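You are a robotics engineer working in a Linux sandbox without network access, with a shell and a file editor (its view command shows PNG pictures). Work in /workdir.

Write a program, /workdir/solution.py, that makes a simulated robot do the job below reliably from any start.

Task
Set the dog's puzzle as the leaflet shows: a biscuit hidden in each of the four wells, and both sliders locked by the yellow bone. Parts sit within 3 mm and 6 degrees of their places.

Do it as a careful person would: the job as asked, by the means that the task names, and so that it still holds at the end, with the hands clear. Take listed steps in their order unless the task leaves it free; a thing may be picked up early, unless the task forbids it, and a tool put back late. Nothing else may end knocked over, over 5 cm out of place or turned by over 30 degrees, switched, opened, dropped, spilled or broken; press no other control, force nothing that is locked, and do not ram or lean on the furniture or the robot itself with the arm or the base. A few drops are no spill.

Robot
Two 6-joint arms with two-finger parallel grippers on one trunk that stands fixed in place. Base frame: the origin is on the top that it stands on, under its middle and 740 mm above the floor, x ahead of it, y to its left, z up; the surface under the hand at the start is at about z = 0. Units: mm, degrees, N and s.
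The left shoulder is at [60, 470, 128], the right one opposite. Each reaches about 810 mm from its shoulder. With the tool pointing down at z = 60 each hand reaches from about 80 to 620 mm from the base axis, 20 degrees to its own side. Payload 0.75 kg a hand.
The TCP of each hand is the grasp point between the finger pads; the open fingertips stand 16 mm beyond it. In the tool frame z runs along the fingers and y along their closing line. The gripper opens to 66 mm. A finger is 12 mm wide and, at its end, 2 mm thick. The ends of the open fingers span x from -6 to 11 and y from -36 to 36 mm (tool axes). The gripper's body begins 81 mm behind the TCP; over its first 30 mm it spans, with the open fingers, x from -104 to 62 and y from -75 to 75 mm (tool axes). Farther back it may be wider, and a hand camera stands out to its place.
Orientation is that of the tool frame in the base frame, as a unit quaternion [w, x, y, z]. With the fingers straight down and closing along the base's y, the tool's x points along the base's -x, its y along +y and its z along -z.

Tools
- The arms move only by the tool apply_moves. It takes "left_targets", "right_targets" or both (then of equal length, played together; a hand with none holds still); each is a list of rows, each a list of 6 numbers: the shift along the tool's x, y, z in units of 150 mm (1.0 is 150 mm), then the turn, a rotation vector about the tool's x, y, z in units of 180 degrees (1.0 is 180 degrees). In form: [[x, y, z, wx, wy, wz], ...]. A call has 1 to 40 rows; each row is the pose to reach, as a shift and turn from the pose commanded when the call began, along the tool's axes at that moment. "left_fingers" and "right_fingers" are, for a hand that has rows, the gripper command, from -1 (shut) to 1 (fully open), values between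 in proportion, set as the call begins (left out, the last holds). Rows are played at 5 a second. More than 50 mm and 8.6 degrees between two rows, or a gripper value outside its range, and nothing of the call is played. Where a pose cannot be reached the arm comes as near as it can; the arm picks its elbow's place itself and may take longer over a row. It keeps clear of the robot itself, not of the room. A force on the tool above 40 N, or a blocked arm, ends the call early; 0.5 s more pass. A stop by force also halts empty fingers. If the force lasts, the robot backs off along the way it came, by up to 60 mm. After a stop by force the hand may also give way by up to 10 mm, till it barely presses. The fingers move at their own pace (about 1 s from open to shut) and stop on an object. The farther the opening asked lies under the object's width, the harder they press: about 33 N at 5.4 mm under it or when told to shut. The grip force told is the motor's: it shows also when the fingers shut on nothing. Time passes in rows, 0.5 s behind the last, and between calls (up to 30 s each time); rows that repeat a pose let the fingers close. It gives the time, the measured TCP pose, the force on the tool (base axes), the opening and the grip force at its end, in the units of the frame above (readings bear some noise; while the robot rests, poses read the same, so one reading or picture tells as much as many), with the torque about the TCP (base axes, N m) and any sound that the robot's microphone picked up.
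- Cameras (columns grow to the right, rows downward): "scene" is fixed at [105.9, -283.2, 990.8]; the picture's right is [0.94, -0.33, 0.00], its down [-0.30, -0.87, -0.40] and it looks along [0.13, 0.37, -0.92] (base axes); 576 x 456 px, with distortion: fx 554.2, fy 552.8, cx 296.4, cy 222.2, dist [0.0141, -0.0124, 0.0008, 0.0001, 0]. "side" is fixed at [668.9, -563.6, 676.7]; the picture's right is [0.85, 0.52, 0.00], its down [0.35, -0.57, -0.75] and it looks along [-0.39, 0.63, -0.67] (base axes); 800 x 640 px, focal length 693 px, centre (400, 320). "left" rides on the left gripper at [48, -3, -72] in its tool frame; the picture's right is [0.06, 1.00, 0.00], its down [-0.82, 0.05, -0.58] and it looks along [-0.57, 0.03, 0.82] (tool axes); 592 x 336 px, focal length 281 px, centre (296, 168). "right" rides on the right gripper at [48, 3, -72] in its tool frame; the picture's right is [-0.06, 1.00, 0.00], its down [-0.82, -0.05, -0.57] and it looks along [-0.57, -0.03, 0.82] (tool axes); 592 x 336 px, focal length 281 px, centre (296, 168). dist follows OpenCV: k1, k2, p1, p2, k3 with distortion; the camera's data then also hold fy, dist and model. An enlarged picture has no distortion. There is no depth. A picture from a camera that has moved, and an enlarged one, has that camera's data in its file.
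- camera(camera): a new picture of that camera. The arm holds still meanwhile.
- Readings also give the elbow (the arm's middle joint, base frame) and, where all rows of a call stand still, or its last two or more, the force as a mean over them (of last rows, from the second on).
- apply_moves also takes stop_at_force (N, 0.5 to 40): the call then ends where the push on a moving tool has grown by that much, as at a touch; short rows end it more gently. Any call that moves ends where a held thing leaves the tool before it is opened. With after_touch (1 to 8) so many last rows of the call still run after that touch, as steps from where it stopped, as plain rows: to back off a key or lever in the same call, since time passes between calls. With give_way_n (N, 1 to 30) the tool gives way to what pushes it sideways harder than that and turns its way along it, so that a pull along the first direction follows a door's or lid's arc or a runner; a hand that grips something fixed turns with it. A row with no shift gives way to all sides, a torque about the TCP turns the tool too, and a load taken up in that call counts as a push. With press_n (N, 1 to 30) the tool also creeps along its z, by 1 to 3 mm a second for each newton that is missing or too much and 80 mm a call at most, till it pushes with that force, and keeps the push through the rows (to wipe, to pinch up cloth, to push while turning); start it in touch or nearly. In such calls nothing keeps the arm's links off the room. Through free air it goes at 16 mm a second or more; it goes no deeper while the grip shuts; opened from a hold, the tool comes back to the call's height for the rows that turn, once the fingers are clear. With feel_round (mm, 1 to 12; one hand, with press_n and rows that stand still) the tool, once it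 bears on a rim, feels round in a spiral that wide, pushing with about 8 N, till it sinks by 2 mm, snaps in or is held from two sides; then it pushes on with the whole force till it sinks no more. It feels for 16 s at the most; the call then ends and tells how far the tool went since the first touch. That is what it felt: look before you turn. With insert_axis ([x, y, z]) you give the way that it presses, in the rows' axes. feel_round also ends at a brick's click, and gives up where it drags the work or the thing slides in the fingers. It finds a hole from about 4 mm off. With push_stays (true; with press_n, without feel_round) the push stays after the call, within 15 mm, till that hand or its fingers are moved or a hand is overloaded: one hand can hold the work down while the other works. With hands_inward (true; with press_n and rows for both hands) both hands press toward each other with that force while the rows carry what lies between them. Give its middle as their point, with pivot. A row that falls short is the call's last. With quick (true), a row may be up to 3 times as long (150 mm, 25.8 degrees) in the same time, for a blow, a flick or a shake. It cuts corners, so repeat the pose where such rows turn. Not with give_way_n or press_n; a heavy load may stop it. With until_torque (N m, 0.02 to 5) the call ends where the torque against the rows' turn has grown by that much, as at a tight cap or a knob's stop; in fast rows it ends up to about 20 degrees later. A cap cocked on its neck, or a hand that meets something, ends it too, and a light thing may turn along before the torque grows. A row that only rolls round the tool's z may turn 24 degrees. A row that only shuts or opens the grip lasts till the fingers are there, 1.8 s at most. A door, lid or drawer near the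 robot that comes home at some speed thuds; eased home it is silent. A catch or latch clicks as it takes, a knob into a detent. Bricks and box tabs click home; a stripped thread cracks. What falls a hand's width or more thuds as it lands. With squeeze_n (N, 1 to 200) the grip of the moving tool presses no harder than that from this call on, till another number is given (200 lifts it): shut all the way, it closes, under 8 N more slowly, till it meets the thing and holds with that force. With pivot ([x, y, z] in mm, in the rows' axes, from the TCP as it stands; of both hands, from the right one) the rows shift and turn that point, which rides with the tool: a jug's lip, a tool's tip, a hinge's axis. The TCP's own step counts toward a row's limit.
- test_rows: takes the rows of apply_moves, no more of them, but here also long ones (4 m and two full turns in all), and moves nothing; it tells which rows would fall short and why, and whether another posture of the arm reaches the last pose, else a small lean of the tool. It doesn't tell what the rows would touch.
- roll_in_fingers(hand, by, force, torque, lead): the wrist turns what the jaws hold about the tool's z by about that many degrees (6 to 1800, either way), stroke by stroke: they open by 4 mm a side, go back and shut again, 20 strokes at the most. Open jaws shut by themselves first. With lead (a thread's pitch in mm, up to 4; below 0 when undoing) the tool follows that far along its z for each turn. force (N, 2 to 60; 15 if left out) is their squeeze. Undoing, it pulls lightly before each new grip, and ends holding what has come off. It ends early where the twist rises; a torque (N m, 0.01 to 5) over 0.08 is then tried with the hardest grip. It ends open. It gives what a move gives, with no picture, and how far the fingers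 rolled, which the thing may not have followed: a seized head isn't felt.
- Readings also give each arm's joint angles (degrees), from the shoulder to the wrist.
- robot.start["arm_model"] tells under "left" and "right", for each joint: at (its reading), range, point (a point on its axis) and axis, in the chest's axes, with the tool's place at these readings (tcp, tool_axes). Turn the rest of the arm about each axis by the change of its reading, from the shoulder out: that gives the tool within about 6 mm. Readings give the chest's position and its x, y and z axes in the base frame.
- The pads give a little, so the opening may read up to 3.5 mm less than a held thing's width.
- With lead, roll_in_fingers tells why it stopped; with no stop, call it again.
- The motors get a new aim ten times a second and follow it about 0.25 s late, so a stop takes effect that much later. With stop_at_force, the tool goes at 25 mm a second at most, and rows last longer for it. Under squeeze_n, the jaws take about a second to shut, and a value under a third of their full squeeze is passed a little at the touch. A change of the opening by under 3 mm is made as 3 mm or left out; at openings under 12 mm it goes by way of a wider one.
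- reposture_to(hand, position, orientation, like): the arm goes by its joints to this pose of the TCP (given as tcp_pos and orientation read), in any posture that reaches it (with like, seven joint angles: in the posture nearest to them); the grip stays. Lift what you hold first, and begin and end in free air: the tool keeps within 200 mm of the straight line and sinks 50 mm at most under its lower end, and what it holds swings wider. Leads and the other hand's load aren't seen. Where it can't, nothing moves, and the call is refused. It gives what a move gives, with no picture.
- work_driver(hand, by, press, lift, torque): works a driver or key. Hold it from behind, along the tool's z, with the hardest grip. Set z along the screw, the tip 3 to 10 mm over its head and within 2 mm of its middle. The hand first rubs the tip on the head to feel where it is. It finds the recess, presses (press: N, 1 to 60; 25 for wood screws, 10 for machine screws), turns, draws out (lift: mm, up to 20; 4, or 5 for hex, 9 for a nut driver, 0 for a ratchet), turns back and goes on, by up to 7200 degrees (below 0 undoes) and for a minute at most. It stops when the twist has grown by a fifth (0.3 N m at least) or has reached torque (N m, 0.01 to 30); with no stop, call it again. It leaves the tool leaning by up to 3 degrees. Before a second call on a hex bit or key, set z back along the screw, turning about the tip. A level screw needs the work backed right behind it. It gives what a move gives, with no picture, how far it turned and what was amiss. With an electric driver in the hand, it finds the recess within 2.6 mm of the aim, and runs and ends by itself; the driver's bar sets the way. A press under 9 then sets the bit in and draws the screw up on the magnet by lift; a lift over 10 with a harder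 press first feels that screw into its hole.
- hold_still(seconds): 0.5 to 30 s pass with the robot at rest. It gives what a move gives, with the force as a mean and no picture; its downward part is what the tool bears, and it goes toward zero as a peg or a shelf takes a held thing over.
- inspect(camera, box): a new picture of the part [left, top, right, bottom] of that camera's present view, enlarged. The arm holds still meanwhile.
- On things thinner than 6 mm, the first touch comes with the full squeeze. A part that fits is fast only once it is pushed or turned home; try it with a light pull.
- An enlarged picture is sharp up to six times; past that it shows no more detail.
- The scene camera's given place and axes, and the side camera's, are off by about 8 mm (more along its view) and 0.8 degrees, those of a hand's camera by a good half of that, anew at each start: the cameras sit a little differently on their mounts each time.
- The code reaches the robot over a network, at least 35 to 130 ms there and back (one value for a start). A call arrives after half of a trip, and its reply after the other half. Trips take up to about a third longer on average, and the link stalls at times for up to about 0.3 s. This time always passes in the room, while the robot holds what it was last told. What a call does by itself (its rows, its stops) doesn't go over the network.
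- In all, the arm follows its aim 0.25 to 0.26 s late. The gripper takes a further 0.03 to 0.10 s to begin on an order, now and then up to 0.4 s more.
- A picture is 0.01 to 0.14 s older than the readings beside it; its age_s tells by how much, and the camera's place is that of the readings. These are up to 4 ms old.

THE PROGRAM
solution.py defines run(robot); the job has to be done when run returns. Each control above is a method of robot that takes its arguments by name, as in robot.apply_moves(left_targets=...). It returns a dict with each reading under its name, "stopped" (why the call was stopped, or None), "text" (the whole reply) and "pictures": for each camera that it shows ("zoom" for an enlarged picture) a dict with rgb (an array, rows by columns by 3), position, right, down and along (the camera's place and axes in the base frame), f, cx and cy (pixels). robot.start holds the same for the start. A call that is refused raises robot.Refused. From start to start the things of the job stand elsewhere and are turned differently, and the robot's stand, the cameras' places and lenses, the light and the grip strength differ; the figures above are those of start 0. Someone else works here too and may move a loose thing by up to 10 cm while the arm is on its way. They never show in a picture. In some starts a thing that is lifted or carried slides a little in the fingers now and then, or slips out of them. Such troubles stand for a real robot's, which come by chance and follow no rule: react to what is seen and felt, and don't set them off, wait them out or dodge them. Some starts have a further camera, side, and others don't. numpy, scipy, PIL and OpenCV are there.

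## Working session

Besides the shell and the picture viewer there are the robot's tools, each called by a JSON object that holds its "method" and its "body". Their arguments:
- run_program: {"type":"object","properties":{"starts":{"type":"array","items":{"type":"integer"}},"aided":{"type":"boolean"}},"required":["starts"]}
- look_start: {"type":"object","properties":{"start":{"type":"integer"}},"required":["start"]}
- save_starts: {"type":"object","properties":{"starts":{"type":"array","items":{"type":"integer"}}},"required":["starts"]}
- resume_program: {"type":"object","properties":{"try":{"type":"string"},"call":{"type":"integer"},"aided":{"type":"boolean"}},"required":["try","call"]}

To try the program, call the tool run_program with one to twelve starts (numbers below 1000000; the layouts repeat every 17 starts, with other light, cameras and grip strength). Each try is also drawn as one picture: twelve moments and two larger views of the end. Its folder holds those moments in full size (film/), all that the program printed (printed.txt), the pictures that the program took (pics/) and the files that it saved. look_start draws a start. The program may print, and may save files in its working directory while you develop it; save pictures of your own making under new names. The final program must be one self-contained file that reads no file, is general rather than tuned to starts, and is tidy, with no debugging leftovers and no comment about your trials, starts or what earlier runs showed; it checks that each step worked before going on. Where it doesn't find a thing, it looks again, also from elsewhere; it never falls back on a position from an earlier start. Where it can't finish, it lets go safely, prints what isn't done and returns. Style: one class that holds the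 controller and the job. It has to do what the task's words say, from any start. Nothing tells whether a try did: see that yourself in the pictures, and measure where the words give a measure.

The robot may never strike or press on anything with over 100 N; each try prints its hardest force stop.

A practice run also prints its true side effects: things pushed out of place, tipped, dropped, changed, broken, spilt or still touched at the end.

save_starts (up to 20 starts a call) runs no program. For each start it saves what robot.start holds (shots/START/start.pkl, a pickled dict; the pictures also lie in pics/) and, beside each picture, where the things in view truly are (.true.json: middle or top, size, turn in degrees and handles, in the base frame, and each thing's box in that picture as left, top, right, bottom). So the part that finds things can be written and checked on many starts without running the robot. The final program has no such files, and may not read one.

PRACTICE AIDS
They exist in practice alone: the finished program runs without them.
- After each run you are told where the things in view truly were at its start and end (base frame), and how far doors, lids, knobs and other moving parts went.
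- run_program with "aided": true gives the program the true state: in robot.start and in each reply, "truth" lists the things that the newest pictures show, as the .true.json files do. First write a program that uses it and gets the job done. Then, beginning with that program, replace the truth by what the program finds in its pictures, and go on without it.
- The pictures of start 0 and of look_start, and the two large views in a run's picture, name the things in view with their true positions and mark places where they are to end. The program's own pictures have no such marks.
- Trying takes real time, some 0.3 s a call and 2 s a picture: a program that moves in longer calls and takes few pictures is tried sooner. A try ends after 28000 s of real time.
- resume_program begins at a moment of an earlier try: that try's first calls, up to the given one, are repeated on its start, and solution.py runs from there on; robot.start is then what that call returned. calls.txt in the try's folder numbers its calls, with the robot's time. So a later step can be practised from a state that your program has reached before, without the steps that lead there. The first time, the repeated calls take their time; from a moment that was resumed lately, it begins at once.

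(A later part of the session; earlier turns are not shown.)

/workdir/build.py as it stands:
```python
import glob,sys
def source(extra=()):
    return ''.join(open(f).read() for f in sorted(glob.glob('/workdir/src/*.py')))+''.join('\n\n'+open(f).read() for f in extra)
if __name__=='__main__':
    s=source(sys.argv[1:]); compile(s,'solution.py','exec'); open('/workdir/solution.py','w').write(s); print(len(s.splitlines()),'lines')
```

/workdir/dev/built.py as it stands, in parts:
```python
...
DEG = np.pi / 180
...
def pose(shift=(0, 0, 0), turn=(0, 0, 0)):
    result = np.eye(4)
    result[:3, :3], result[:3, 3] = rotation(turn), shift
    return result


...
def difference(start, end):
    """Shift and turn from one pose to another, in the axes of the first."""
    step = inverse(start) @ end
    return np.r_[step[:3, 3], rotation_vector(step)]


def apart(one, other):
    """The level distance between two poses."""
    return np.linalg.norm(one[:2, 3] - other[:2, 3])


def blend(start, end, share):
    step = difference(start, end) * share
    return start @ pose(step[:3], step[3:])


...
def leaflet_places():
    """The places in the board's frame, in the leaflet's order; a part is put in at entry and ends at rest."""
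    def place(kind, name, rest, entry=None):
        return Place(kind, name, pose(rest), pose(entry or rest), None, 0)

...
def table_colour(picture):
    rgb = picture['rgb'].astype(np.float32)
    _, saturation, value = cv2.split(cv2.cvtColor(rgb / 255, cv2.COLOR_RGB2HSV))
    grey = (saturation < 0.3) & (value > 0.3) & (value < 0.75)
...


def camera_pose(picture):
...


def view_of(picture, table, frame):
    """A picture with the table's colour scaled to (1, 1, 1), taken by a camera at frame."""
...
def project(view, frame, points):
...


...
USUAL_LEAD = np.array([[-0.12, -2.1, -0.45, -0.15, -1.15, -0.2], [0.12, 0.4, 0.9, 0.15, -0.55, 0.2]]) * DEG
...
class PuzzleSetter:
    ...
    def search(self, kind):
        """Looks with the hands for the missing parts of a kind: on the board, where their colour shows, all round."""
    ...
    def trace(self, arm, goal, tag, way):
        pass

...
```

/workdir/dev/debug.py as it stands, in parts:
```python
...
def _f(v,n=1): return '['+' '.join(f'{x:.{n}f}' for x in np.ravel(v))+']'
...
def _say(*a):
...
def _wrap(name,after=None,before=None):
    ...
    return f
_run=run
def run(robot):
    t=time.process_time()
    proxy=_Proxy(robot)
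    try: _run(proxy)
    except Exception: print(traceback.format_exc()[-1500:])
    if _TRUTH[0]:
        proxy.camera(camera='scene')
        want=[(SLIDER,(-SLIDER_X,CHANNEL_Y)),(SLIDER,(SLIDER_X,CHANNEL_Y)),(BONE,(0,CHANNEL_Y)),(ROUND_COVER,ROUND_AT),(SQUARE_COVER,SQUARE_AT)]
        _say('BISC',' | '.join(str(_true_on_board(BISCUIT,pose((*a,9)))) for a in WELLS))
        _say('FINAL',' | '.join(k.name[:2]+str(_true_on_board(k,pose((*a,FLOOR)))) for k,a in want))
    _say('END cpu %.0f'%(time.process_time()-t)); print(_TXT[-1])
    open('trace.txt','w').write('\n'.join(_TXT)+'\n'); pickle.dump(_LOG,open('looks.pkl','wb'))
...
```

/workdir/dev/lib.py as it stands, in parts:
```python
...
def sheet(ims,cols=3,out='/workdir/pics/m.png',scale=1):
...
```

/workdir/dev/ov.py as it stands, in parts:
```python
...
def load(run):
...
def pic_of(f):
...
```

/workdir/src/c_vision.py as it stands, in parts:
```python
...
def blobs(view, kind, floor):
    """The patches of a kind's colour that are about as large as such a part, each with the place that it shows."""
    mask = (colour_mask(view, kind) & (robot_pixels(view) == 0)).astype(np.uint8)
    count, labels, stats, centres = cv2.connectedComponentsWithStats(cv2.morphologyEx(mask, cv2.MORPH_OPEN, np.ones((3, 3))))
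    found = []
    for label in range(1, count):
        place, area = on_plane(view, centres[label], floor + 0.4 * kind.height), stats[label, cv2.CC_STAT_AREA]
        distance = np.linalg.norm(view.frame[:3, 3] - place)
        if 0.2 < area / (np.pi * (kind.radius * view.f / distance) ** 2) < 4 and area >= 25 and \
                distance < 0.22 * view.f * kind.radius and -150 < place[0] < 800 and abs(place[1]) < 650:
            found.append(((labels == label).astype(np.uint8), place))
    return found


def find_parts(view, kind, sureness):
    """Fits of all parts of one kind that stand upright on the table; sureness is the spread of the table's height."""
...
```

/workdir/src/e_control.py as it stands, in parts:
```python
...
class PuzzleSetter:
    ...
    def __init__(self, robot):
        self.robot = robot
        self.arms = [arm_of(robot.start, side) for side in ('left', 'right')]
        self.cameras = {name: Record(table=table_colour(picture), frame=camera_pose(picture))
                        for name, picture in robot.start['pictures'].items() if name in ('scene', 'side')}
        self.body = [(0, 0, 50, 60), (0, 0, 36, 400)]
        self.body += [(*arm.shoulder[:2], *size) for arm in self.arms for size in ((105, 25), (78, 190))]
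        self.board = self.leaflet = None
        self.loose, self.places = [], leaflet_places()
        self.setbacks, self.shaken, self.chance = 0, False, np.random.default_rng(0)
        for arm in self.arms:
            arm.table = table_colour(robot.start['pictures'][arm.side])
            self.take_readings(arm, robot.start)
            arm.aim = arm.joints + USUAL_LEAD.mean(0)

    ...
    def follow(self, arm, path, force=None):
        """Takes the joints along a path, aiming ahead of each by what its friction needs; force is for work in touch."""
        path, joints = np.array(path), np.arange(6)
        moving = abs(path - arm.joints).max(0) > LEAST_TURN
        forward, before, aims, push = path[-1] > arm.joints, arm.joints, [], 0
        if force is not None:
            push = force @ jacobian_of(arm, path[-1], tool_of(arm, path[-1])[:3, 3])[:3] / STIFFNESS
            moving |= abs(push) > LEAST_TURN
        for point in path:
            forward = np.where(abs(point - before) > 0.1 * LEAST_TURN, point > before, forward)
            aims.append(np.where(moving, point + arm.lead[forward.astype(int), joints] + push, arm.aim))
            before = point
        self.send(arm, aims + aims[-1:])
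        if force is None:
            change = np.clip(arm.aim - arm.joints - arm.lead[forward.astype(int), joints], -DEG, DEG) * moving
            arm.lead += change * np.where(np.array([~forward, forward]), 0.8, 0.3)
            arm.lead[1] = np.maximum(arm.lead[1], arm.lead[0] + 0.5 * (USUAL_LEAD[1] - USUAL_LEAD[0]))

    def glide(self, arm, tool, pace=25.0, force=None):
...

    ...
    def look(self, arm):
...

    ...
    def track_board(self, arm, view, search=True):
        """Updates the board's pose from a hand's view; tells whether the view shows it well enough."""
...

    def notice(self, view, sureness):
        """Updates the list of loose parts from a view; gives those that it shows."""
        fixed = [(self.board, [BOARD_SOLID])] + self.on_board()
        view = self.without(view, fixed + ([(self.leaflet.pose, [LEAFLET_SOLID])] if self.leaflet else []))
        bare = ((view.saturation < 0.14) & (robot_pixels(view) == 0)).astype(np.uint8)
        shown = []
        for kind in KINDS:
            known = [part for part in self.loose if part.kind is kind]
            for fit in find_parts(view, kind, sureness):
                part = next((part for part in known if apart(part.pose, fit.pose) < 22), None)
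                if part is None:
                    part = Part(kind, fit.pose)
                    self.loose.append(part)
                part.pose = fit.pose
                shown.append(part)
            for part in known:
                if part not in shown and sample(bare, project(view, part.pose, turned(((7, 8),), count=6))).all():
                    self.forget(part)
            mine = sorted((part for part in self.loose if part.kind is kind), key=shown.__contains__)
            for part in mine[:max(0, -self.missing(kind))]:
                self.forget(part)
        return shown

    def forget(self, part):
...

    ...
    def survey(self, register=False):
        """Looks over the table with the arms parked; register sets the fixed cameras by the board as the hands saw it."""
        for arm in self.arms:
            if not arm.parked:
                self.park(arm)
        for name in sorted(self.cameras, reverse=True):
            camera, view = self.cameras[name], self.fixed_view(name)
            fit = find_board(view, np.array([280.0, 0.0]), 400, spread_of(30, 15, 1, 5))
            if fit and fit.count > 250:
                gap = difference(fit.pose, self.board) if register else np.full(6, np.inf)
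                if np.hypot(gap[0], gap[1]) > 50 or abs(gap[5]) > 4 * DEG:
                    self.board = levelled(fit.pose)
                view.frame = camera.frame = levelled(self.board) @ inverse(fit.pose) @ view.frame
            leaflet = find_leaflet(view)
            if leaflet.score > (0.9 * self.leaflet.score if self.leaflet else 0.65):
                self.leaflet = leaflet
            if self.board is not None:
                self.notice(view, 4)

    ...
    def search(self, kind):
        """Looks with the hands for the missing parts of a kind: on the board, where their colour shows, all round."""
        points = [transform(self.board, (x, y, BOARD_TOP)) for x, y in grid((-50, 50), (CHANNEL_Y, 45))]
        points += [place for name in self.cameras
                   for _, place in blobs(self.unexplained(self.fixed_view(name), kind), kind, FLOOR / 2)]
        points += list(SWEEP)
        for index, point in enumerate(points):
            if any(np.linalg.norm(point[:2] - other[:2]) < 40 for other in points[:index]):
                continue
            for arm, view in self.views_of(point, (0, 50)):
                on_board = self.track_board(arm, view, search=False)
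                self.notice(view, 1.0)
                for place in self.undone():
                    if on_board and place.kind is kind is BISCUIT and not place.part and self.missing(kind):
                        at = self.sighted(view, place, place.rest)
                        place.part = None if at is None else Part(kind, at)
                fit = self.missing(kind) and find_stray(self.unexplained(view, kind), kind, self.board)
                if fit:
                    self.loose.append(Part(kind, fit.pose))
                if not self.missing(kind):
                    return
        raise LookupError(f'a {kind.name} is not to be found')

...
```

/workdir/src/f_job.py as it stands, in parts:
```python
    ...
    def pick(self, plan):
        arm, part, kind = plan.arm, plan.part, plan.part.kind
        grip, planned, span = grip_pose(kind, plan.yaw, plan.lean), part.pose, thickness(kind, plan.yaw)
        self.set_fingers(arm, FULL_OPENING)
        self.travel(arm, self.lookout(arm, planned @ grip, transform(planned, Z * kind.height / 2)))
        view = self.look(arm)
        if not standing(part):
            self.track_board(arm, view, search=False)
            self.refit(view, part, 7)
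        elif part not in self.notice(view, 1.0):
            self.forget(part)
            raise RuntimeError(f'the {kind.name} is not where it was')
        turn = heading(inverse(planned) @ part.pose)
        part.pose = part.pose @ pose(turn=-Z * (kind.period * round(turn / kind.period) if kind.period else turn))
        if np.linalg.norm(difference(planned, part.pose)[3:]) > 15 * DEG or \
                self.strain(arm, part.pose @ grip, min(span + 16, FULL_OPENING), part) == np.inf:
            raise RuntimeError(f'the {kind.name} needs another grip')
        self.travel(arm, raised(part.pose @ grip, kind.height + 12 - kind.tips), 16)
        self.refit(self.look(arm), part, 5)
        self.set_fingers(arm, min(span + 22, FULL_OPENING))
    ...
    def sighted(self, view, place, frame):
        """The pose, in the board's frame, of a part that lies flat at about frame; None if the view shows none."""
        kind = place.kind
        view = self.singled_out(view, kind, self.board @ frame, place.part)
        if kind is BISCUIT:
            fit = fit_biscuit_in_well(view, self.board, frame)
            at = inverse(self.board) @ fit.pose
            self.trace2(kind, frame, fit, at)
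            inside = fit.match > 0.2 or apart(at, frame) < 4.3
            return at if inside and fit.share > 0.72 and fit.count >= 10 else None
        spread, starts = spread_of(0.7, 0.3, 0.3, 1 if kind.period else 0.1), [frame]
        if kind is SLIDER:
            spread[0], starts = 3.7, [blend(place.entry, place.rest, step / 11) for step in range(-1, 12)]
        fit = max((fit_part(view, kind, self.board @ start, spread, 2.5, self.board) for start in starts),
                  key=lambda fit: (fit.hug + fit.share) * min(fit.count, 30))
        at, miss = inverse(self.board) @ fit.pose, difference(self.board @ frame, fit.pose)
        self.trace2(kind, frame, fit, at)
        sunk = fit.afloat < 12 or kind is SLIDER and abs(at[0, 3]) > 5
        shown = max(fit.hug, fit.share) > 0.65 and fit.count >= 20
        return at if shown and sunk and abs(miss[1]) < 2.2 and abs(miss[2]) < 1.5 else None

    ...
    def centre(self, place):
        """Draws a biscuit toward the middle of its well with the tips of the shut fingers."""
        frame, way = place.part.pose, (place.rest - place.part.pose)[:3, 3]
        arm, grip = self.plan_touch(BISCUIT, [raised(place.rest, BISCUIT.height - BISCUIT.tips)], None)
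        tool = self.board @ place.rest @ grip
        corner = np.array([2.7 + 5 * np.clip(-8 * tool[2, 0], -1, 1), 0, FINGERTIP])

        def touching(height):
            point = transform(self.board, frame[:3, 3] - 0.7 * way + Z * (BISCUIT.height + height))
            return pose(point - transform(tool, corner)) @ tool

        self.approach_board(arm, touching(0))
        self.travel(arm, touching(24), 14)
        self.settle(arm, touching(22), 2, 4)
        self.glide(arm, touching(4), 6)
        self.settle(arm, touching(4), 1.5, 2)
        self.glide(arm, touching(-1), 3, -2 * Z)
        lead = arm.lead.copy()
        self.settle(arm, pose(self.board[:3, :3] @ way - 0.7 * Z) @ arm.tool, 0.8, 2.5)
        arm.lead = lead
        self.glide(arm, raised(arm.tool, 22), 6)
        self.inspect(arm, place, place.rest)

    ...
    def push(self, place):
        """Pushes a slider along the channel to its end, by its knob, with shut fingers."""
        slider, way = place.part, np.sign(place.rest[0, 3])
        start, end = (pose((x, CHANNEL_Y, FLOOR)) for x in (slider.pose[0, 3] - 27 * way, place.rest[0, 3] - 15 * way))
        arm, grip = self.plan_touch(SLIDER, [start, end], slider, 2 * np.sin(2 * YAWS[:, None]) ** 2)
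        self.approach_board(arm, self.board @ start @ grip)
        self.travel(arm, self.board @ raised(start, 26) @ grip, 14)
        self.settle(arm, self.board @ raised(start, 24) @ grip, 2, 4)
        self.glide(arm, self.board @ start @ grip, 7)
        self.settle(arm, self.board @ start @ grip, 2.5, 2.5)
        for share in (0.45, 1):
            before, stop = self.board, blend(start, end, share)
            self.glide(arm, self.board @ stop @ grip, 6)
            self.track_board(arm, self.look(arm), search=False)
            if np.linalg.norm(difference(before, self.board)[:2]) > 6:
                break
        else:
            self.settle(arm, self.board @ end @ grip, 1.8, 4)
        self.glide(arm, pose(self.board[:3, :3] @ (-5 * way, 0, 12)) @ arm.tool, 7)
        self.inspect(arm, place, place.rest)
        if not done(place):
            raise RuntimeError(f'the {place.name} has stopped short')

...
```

```bash
cd /workdir && grep -n "tilt 90\|DROP\|PLAN\|BISC\|FINAL\|SETBACK\|NOTE" runs/024_start7/trace.txt | cut -c1-220 | head -70
```

```text
25:  32   60.7 PLAN biscuit left [205 250] -> [56 -40]  yaw 300 lean 10 cost 2.7
42:  50   88.5 NOTE DROP biscuit [44.9 -31.2 83.8]
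43:  53   91.7 SETBACK in check_grip : the biscuit has slipped out 
46:  58   98.7 PLAN biscuit right [-144 -379] -> [52 46]  yaw 90 lean 0 cost 1.6
47:  61  114.4 NOTE SHORT ["row 8 (row 8: the arm would meet the robot's body; short by 5.0 mm and 1.0 degrees)"]
48:  61  114.4 SETBACK in travel : the right hand was stopped: out of reach 
49:  63  115.2 NOTE restated; lead [-0.0 -1.0 0.4 -0.2 -0.9 0.0] moved [0.0 0.0 0.0 0.0 0.0 0.0]
50:  63  115.2 PLAN biscuit right [-144 -379] -> [-52 46]  yaw 75 lean 0 cost 1.6
51:  65  117.7 NOTE SHORT ["row 1 (row 1: the arm would meet the robot's body; short by 5.0 mm and 3.0 degrees)"]
52:  65  117.7 SETBACK in travel : the right hand was stopped: out of reach 
53:  67  118.5 NOTE restated; lead [-0.0 -1.0 0.4 -0.2 -0.9 0.0] moved [0.0 0.0 0.0 0.0 0.0 0.0]
54:  67  118.5 PLAN biscuit right [-144 -379] -> [-52 46]  yaw 60 lean 0 cost 1.9
55:  69  121.0 NOTE SHORT ["row 1 (row 1: the arm would meet the robot's body; short by 5.0 mm and 4.0 degrees)"]
56:  69  121.0 SETBACK in travel : the right hand was stopped: out of reach 
57:  71  121.8 NOTE restated; lead [-0.0 -1.0 0.4 -0.2 -0.9 0.0] moved [0.0 0.0 0.0 0.0 0.0 0.0]
58:  71  121.8 PLAN biscuit right [-144 -379] -> [56 -40]  yaw 120 lean 0 cost 2.1
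60:  74  125.4 SETBACK in pick : the biscuit is not where it was 
63:  79  137.0 PLAN biscuit right [-145 -380] -> [56 -40]  yaw 75 lean 0 cost 2.7
64:  82  153.3 NOTE SHORT ["row 11 (row 11: the arm would meet the robot's body; short by 4.0 mm and 1.0 degrees)"]
65:  82  153.3 SETBACK in travel : the right hand was stopped: out of reach 
66:  84  154.2 NOTE restated; lead [0.0 -0.6 0.2 -0.1 -0.8 -0.0] moved [0.0 0.0 0.0 0.0 0.0 0.0]
67:  84  154.2 PLAN biscuit right [-145 -380] -> [-52 46]  yaw 240 lean 0 cost 2.0
69:  87  162.4 SETBACK in pick : the biscuit is not where it was 
72:  92  174.4 NOTE search biscuit
76:  97  182.8   INSPECT biscuit share 0.42 n 17 hug 0.00 afloat 0 [-2.6 -3.0 0.0 0.0 -0.0 -0.0] true [110.5 -0.0 5.0] tilt 90 yaw -0
77:  97  182.8   INSPECT biscuit share 1.00 n 12 hug 0.00 afloat 0 [2.2 -0.2 0.0 -0.0 -0.0 -0.0] true [-0.5 -0.0 5.0] tilt 90 yaw -0
78:  97  182.8 PLAN biscuit left [211 139] -> [-56 -40]  yaw 285 lean -20 cost 7.1
119: 128  228.8   INSPECT biscuit share 0.57 n 23 hug 0.00 afloat 0 [2.9 1.0 -0.0 -0.0 0.0 -0.0] true [-0.5 -0.0 5.0] tilt 90 yaw -0
120: 128  228.8 NOTE centre from [2.2 -0.2]
136: 156  270.2   INSPECT biscuit share 0.60 n 24 hug 0.00 afloat 0 [-2.3 4.5 0.0 0.0 -0.0 -0.0] true [-2.5 1.0 5.0] tilt 90 yaw 0
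140: 159  272.9   INSPECT biscuit share 0.60 n 24 hug 0.00 afloat 0 [-1.9 2.9 -0.0 -0.0 -0.0 0.0] true [-2.5 1.0 5.0] tilt 90 yaw 0
144: 162  276.8   INSPECT biscuit share 0.62 n 25 hug 0.00 afloat 0 [-1.8 2.6 0.0 -0.0 0.0 0.0] true [-2.5 1.0 5.0] tilt 90 yaw 0
145: 162  276.8 SETBACK in inspect : the biscuit under the second slider does not lie in its place 
148: 166  282.4 NOTE search biscuit
152: 171  290.8   INSPECT biscuit share 0.67 n 8 hug 0.00 afloat 0 [-0.3 0.5 -0.0 -0.0 -0.0 -0.0] true [-2.5 1.0 5.0] tilt 90 yaw 0
154: 171  290.8   INSPECT biscuit share 0.00 n 0 hug 0.00 afloat 0 [0.0 -0.0 -0.0 0.0 0.0 0.0] true [1.0 -85.0 5.0] tilt 90 yaw 0
155: 171  290.8 NOTE stray biscuit ('[370.3 -22.0 13.3]', 'tilt 14 share 0.82 match 0.82 hug 0.93') true [2.1 2.4 -3.9] tilt 0 yaw 0
156: 171  290.8 SETBACK in plan : neither hand can bring a biscuit to its place 
159: 175  297.1 PLAN biscuit right [-145 -380] -> [-52 46]  yaw 180 lean 0 cost 1.7
160: 177  310.1 NOTE SHORT ["row 39 (row 39: the arm would meet the robot's body; short by 18.0 mm and 5.0 degrees)"]
161: 177  310.1 SETBACK in travel : the right hand was stopped: out of reach 
162: 179  310.9 NOTE restated; lead [1.0 -0.1 0.4 -0.2 -0.9 0.9] moved [0.0 0.0 0.0 0.0 0.0 0.0]
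163: 179  310.9 PLAN biscuit right [-145 -380] -> [-52 46]  yaw 120 lean 0 cost 1.9
165: 182  315.4 SETBACK in pick : the biscuit is not where it was 
168: 187  327.3 NOTE search biscuit
172: 192  335.9   INSPECT biscuit share 0.73 n 11 hug 0.00 afloat 0 [0.8 0.3 -0.0 0.0 -0.0 0.0] true [-2.5 1.0 5.0] tilt 90 yaw 0
173: 192  335.9 PLAN biscuit right [272 104] -> [-52 46]  yaw 75 lean 30 cost 6.6
219: 223  372.3   INSPECT biscuit share 0.00 n 0 hug 0.00 afloat 0 [0.0 0.0 -0.0 0.0 0.0 0.0] true [-2.5 1.0 5.0] tilt 90 yaw 0
221: 223  372.3 PLAN biscuit left [264 166] -> [52 46]  yaw 210 lean 30 cost 8.6
257: 250  414.3   INSPECT biscuit share 0.00 n 0 hug 0.00 afloat 0 [0.0 0.0 -0.0 0.0 0.0 0.0] true [-2.5 1.0 5.0] tilt 90 yaw 0
260: 250  414.3 NOTE centre from [-0.4 -1.8]
277: 269  448.1   INSPECT biscuit share 0.43 n 9 hug 0.00 afloat 0 [2.1 0.3 0.0 0.0 0.0 0.0] true [-2.5 1.0 5.0] tilt 90 yaw 0
280: 269  448.1 NOTE centred to [1.0 -0.8]
281: 269  448.1 PLAN slider right [287 -298] -> [-56 -40]  yaw 240 lean 10 cost 1.4
326: 303  492.7   INSPECT biscuit share 0.45 n 18 hug 0.00 afloat 0 [2.8 -1.3 0.0 -0.0 0.0 -0.0] true [-3.5 2.0 5.0] tilt 90 yaw 0
350: 319  514.6   INSPECT biscuit share 0.55 n 18 hug 0.00 afloat 0 [1.9 -3.0 0.0 -0.0 0.0 0.0] true [-3.5 2.0 5.0] tilt 90 yaw 0
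353: 319  514.6 PLAN slider left [425 127] -> [56 -40]  yaw 285 lean 20 cost 3.2
356: 323  524.4 SETBACK in pick : the slider needs another grip 
357: 324  525.4 PLAN slider left [424 122] -> [56 -40]  yaw 285 lean 20 cost 3.4
395: 353  563.0   INSPECT biscuit share 0.38 n 15 hug 0.00 afloat 0 [-1.2 4.2 0.0 -0.0 0.0 -0.0] true [-2.5 2.0 5.0] tilt 90 yaw 0
398: 353  563.0 NOTE centre from [-0.9 2.7]
414: 375  597.0   INSPECT biscuit share 0.00 n 0 hug 0.00 afloat 0 [0.0 -0.0 -0.0 0.0 0.0 0.0] true [-2.5 2.0 5.0] tilt 90 yaw 0
417: 375  597.0 NOTE centred to [1.4 -3.4]
418: 375  597.0 NOTE centre from [1.4 -3.4]
433: 393  624.2   INSPECT biscuit share 0.00 n 0 hug 0.00 afloat 0 [0.0 -0.0 0.0 0.0 0.0 0.0] true [-2.5 2.0 5.0] tilt 90 yaw 0
436: 393  624.2 NOTE centred to [-2.0 2.4]
437: 393  624.2 NOTE centre from [-2.0 2.4]
452: 413  652.2   INSPECT biscuit share 0.46 n 13 hug 0.00 afloat 0 [-1.1 -1.5 -0.0 -0.0 0.0 -0.0] true [-2.5 2.0 5.0] tilt 90 yaw 0
455: 413  652.2 NOTE centred to [1.0 -1.3]
483: 435  680.2 SETBACK in push : the second slider has stopped short 
```

```bash
cd /workdir && python3 - <<'E'
import glob,re,json,numpy as np
P=[]
for f in glob.glob('shots/*/pics/*scene*.true.json')+glob.glob('shots/*/*scene*.true.json'):
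    T=json.load(open(f)); T=T['things'] if isinstance(T,dict) else T
    P+=[(t['name'],*t['centre'][:2]) for t in T]
for k in ('biscuit','slider','bone','round','square','board','leaflet'):
    a=np.array([p[1:] for p in P if k in p[0]])
    if len(a): print(k,len(a),a.min(0),a.max(0))
print(set(p[0] for p in P))
# centre stats
for d in sorted(glob.glob('runs/02[0-4]_start*')):
    try: L=open(d+'/trace.txt').read().splitlines()
    except: continue
    out=[]
    for l in L:
        m=re.search(r'centre from \[(.*)\]',l)
        if m: a=np.array(m.group(1).split(),float)
        m=re.search(r'centred to \[(.*)\]',l)
        if m:
            b=np.array(m.group(1).split(),float); n=np.linalg.norm(a); u=-a/n
            out.append('%.1f:%.1f/%.1f'%(n,(b-a)@u,np.cross(u,b-a)))
    if out: print(d[5:],' '.join(out))
E
```

```text
biscuit 68 [  -5. -287.] [443. 369.]
slider 34 [ -30. -422.] [505. 304.]
bone 17 [  11. -429.] [493. 304.]
round 17 [  21. -317.] [501. 267.]
square 17 [   1. -249.] [506. 386.]
board 17 [ 193. -130.] [388. 234.]
leaflet 12 [ 511. -152.] [673. 181.]
{'green square cover', 'dog biscuit', 'blue slider', 'dog puzzle board', 'yellow bone block', 'red round cover', 'leaflet'}
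020_start39 2.4:3.0/-0.8
020_start40 2.2:1.6/-0.0 2.1:3.4/0.4
020_start41 3.1:5.2/0.1 2.1:2.9/-0.3 4.3:4.2/-0.9
020_start43 3.4:4.0/-1.1 2.1:1.5/-0.4
020_start44 2.3:2.3/0.1
020_start46 2.4:3.4/-1.0 2.1:0.8/0.2
020_start47 2.8:5.1/0.8 2.5:4.3/-0.7
020_start49 3.0:4.6/1.0
023_start51 2.3:2.3/0.0
023_start52 2.1:1.4/-1.2
023_start53 3.9:4.8/-0.1 4.0:4.4/-1.0 2.0:1.3/-0.1
023_start54 2.5:3.6/-0.2
023_start55 3.6:2.2/0.9 3.0:3.0/-0.1 3.6:6.8/-0.1 3.1:3.1/0.1
023_start56 2.2:4.3/1.1 2.3:1.9/0.1
023_start57 3.4:5.5/-1.5 2.5:4.2/0.7 2.8:3.7/-0.7
023_start59 3.4:4.7/-2.1 2.5:2.5/0.7
023_start60 2.1:2.1/1.1
024_start0 2.7:3.2/1.9 2.0:1.4/-0.0 2.5:2.3/-0.1 3.1:1.8/1.6 2.1:0.8/-0.6
024_start2 1.6:2.5/0.2 3.0:3.4/-0.7
024_start3 1.6:3.5/-0.3 1.9:2.6/-0.6
024_start4 2.1:3.3/-0.2 2.6:4.7/1.0 2.3:3.9/0.4 2.1:1.9/1.5 3.4:5.0/0.5
024_start7 1.8:1.3/-1.1 2.8:6.5/0.3 3.7:6.7/0.9 3.1:4.8/-0.1 3.8:6.0/-1.2 2.5:4.2/1.5 3.9:6.4/-0.3<stdin>:21: DeprecationWarning: Arrays of 2-dimensional vectors are deprecated. Use arrays of 3-dimensional vectors instead. (deprecated in NumPy 2.0)
```

```bash
cd /workdir && python3 - <<'E'
import glob,re,numpy as np
# natural pushes: the two glide 6 misses before a slider INSPECT and board moves
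rows=[]
for d in sorted(glob.glob('runs/02[03]_start*')+glob.glob('runs/018_start*')):
    try: L=[l for l in open(d+'/trace.txt').read().splitlines() if 'boardfit' not in l]
    except: continue
    for i,l in enumerate(L[:-4]):
        if 'glide 6' in l and 'board ' in L[i+1] and 'glide 6' in L[i+2] and 'board ' in L[i+3]:
            v=lambda s:np.array(re.search(r'\[(.*?)\]',s).group(1).split(),float)
            st=next(x for x in L[i+4:] if 'settle' in x or 'glide 7' in x)
            j=next(k for k in range(i+4,len(L)) if 'INSPECT slider' in L[k]); bb=[x for x in L[i+4:j] if ' board ' in x]
            rows.append((np.hypot(*v(l)[:2]),np.hypot(*v(L[i+1])[:2]),'True' in L[i+1],np.hypot(*v(L[i+2])[:2]),np.hypot(*v(L[i+3])[:2]),'True' in L[i+3],int(st.split()[4]) if 'settle' in st else -1,np.hypot(*v(bb[0])[:2]),v(L[j])[0]))
R=np.array(rows,float); print(len(R)); np.set_printoptions(precision=1,suppress=True,linewidth=150)
print('miss1 bmove1 ok1 miss2 bmove2 ok2 settlecalls bmove3 slider x'); print(np.percentile(R,[0,5,25,50,75,95,100],axis=0)); print(R.mean(0))
E
```

```text
45
miss1 bmove1 ok1 miss2 bmove2 ok2 settlecalls bmove3 slider x
[[ 0.1  0.   1.   0.4  0.1  1.   0.   0.2 -1.6]
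 [ 0.2  0.2  1.   0.6  0.1  1.   0.   0.3 -1.4]
 [ 0.9  0.4  1.   1.2  0.2  1.   0.   0.5 -0.8]
 [ 1.2  0.5  1.   1.9  0.3  1.   0.   0.9  0.1]
 [ 1.6  0.9  1.   2.8  0.5  1.   3.   1.6  0.7]
 [ 2.3  1.3  1.   3.1  0.8  1.   5.8  2.8  1.4]
 [ 2.5  1.4  1.   4.8  2.   1.   8.   4.9  1.9]]
[ 1.2  0.6  1.   1.9  0.4  1.   1.6  1.2 -0. ]
```

```bash
cd /workdir/dev && cat lib.py && python3 - <<'E'
from lib import *
import glob
fs=sorted(glob.glob('/workdir/runs/024_start7/pics/*scene.png')); print(len(fs),fs[:6])
from ov import pic_of
ims=[]
for f in [fs[3]]+sorted(glob.glob('/workdir/runs/024_start7/pics/*side.png'))[3:4]:
    j=pic_of(f); v=view_of(j,table_colour(j),camera_pose(j)); im=j['rgb'].copy()
    for p in ((-145,-380,8),(590,-331,8)):
        q=project(v,pose(),np.array([p],float))[0]; cv2.circle(im,tuple(int(x) for x in q),16,(255,0,255),1)
    ims.append(cv2.resize(im,(720,570)))
sheet(ims,2)
E
```

```text
import sys,pickle,glob,json,time
sys.path.insert(0,'/workdir')
import build
open('/workdir/dev/built.py','w').write(build.source())
from built import *
from PIL import Image
np.set_printoptions(precision=2,suppress=True,linewidth=200,sign=' ',floatmode='fixed')
def dots(im,pix,col=(255,0,0),r=14):
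    for p in pix:
        if abs(p).max()<3000: cv2.circle(im,(int(p[0]*16),int(p[1]*16)),r,col,-1,cv2.LINE_AA,4)
    return im
def sheet(ims,cols=3,out='/workdir/pics/m.png',scale=1):
    h=max(i.shape[0] for i in ims); w=max(i.shape[1] for i in ims)
    W=Image.new('RGB',(w*cols,h*((len(ims)+cols-1)//cols)))
    for j,i in enumerate(ims): W.paste(Image.fromarray(i),((j%cols)*w,(j//cols)*h))
    if scale!=1: W=W.resize((int(W.width*scale),int(W.height*scale)),Image.LANCZOS)
    W.save(out)
def show(d): return np.r_[d[:3],d[3:]/DEG]
def truth(i):
    T={}
    for f in glob.glob(f'/workdir/shots/{i}/pics/*.true.json'):
        for t in json.load(open(f))['things']: T[t['name'],tuple(t['centre'])]=t
    return list(T.values())
13 ['/workdir/runs/024_start7/pics/000_scene.png', '/workdir/runs/024_start7/pics/014_scene.png', '/workdir/runs/024_start7/pics/040_scene.png', '/workdir/runs/024_start7/pics/072_scene.png', '/workdir/runs/024_start7/pics/097_scene.png', '/workdir/runs/024_start7/pics/113_scene.png']
```

View /workdir/pics/m.png

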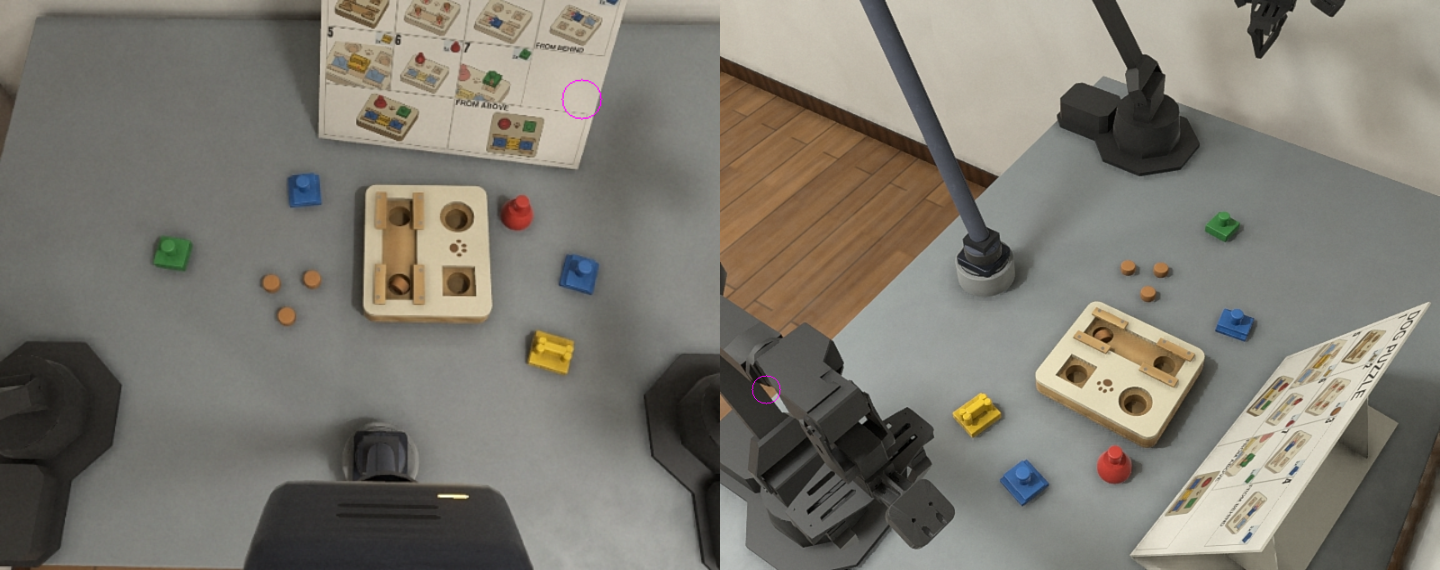

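```bash
cd /workdir && cp -r src src_v6 && python3 - <<'E'
import glob,re,numpy as np
flat=[];edge=[]
for d in sorted(glob.glob('runs/02[0-4]_start*')):
    try: L=open(d+'/trace.txt').read().splitlines()
    except: continue
    last=-1
    for l in L:
        m=re.search(r'^ *(\d+).*INSPECT biscuit share (\S+) n (\d+).*true \[(.*)\] tilt (\d+)',l)
        if m:
            c=int(m.group(1)); t=np.array(m.group(4).split(),float)
            if np.hypot(*t[:2])<6:
                if int(m.group(5))>30: edge.append((float(m.group(2)),int(m.group(3))))
                elif c!=last: flat.append((float(m.group(2)),int(m.group(3))))
            last=c
flat=np.array(flat); print(len(flat),np.percentile(flat,[0,2,5,10,25,50],axis=0).T); print(sorted(map(tuple,flat.tolist()),key=lambda e:e[1])[:25])
print(sorted(edge)[-20:])
E
```

```text
202 [[ 0.     0.     0.     0.781  0.91   0.97 ]
 [ 0.     0.     0.    23.1   30.    39.   ]]
[(0.0, 0.0), (0.0, 0.0), (0.0, 0.0), (0.0, 0.0), (0.0, 0.0), (0.0, 0.0), (0.0, 0.0), (0.0, 0.0), (0.0, 0.0), (0.0, 0.0), (0.0, 0.0), (0.0, 0.0), (0.0, 0.0), (0.88, 7.0), (0.91, 10.0), (1.0, 18.0), (0.83, 19.0), (1.0, 21.0), (0.88, 23.0), (0.96, 23.0), (0.82, 23.0), (0.92, 24.0), (0.86, 24.0), (0.92, 24.0), (0.92, 24.0)]
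[(0.6, 24), (0.6, 24), (0.6, 24), (0.62, 13), (0.62, 25), (0.63, 22), (0.67, 8), (0.67, 22), (0.68, 25), (0.7, 28), (0.7, 28), (0.72, 29), (0.73, 11), (0.74, 14), (0.75, 30), (0.81, 13), (0.95, 18), (0.97, 39), (0.97, 39), (1.0, 12)]
```

```bash
cd /workdir && python3 - <<'E'
import re
def sub(f,a,b):
    s=open(f).read(); assert s.count(a)==1,(f,a,s.count(a)); open(f,'w').write(s.replace(a,b))
sub('src/c_vision.py',"-150 < place[0] < 800","-80 < place[0] < 800")
sub('src/f_job.py',"return at if inside and fit.share > 0.72 and fit.count >= 10 else None","return at if inside and fit.share > 0.76 and fit.count >= 20 else None")
sub('src/f_job.py',"frame, way = place.part.pose, (place.rest - place.part.pose)[:3, 3]","frame, way = place.part.pose, 0.75 * (place.rest - place.part.pose)[:3, 3]")
sub('src/f_job.py',"frame[:3, 3] - 0.7 * way + Z","frame[:3, 3] - 0.9 * way + Z")
sub('src/f_job.py',"""        for share in (0.45, 1):
            before, stop = self.board, blend(start, end, share)
            self.glide(arm, self.board @ stop @ grip, 6)
            self.track_board(arm, self.look(arm), search=False)
            if np.linalg.norm(difference(before, self.board)[:2]) > 6:
                break
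""","""        for share in (0.4, 0.7, 1):
            before, tool = self.board, self.board @ blend(start, end, share) @ grip
            self.glide(arm, tool, 6)
            seen = self.track_board(arm, self.look(arm), search=False)
            if not seen or apart(before, self.board) > 4 or apart(arm.tool, tool) > 6:
                break
""")
sub('src/e_control.py',"""            arm.lead[1] = np.maximum(""","""            arm.lead = np.clip(arm.lead, USUAL_LEAD - 2.5 * DEG, USUAL_LEAD + 2.5 * DEG)
            arm.lead[1] = np.maximum(""")
sub('src/e_control.py',"self.loose, self.places = [], leaflet_places()","self.loose, self.false_leads, self.places = [], [], leaflet_places()")
sub('src/e_control.py','''    def notice(self, view, sureness):
        """Updates the list of loose parts from a view; gives those that it shows."""''','''    def notice(self, view, close=True):
        """Updates the list of loose parts from a view; gives those that it shows. From afar, false leads don't count."""''')
sub('src/e_control.py',"""            for fit in find_parts(view, kind, sureness):
""","""            for fit in find_parts(view, kind, 1 if close else 4):
                if not close and any(lead.kind is kind and apart(lead.pose, fit.pose) < 15 for lead in self.false_leads):
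                    continue
""")
sub('src/e_control.py',"self.notice(view, 4)","self.notice(view, close=False)")
sub('src/e_control.py',"self.notice(view, 1.0)","self.notice(view)")
sub('src/f_job.py',"""        elif part not in self.notice(view, 1.0):
            self.forget(part)
""","""        elif part not in self.notice(view):
            self.forget(part)
            self.false_leads.append(part)
""")
s=open('dev/debug.py').read()
s=s.replace("_run=run\n","""_LEAD=[np.zeros(6),np.zeros(6)]
def _leads(s,r,arm,*a,**k):
    d=(arm.lead-USUAL_LEAD)/DEG; _LEAD[0]=np.minimum(_LEAD[0],d.min(0)); _LEAD[1]=np.maximum(_LEAD[1],d.max(0))
_wrap('follow',_leads)
_run=run
""").replace("    _say('END cpu","    _say('leads',_f(_LEAD[0]),_f(_LEAD[1]))\n    _say('END cpu")
open('dev/debug.py','w').write(s)
E
python3 build.py dev/debug.py
```

```text
1885 lines
```

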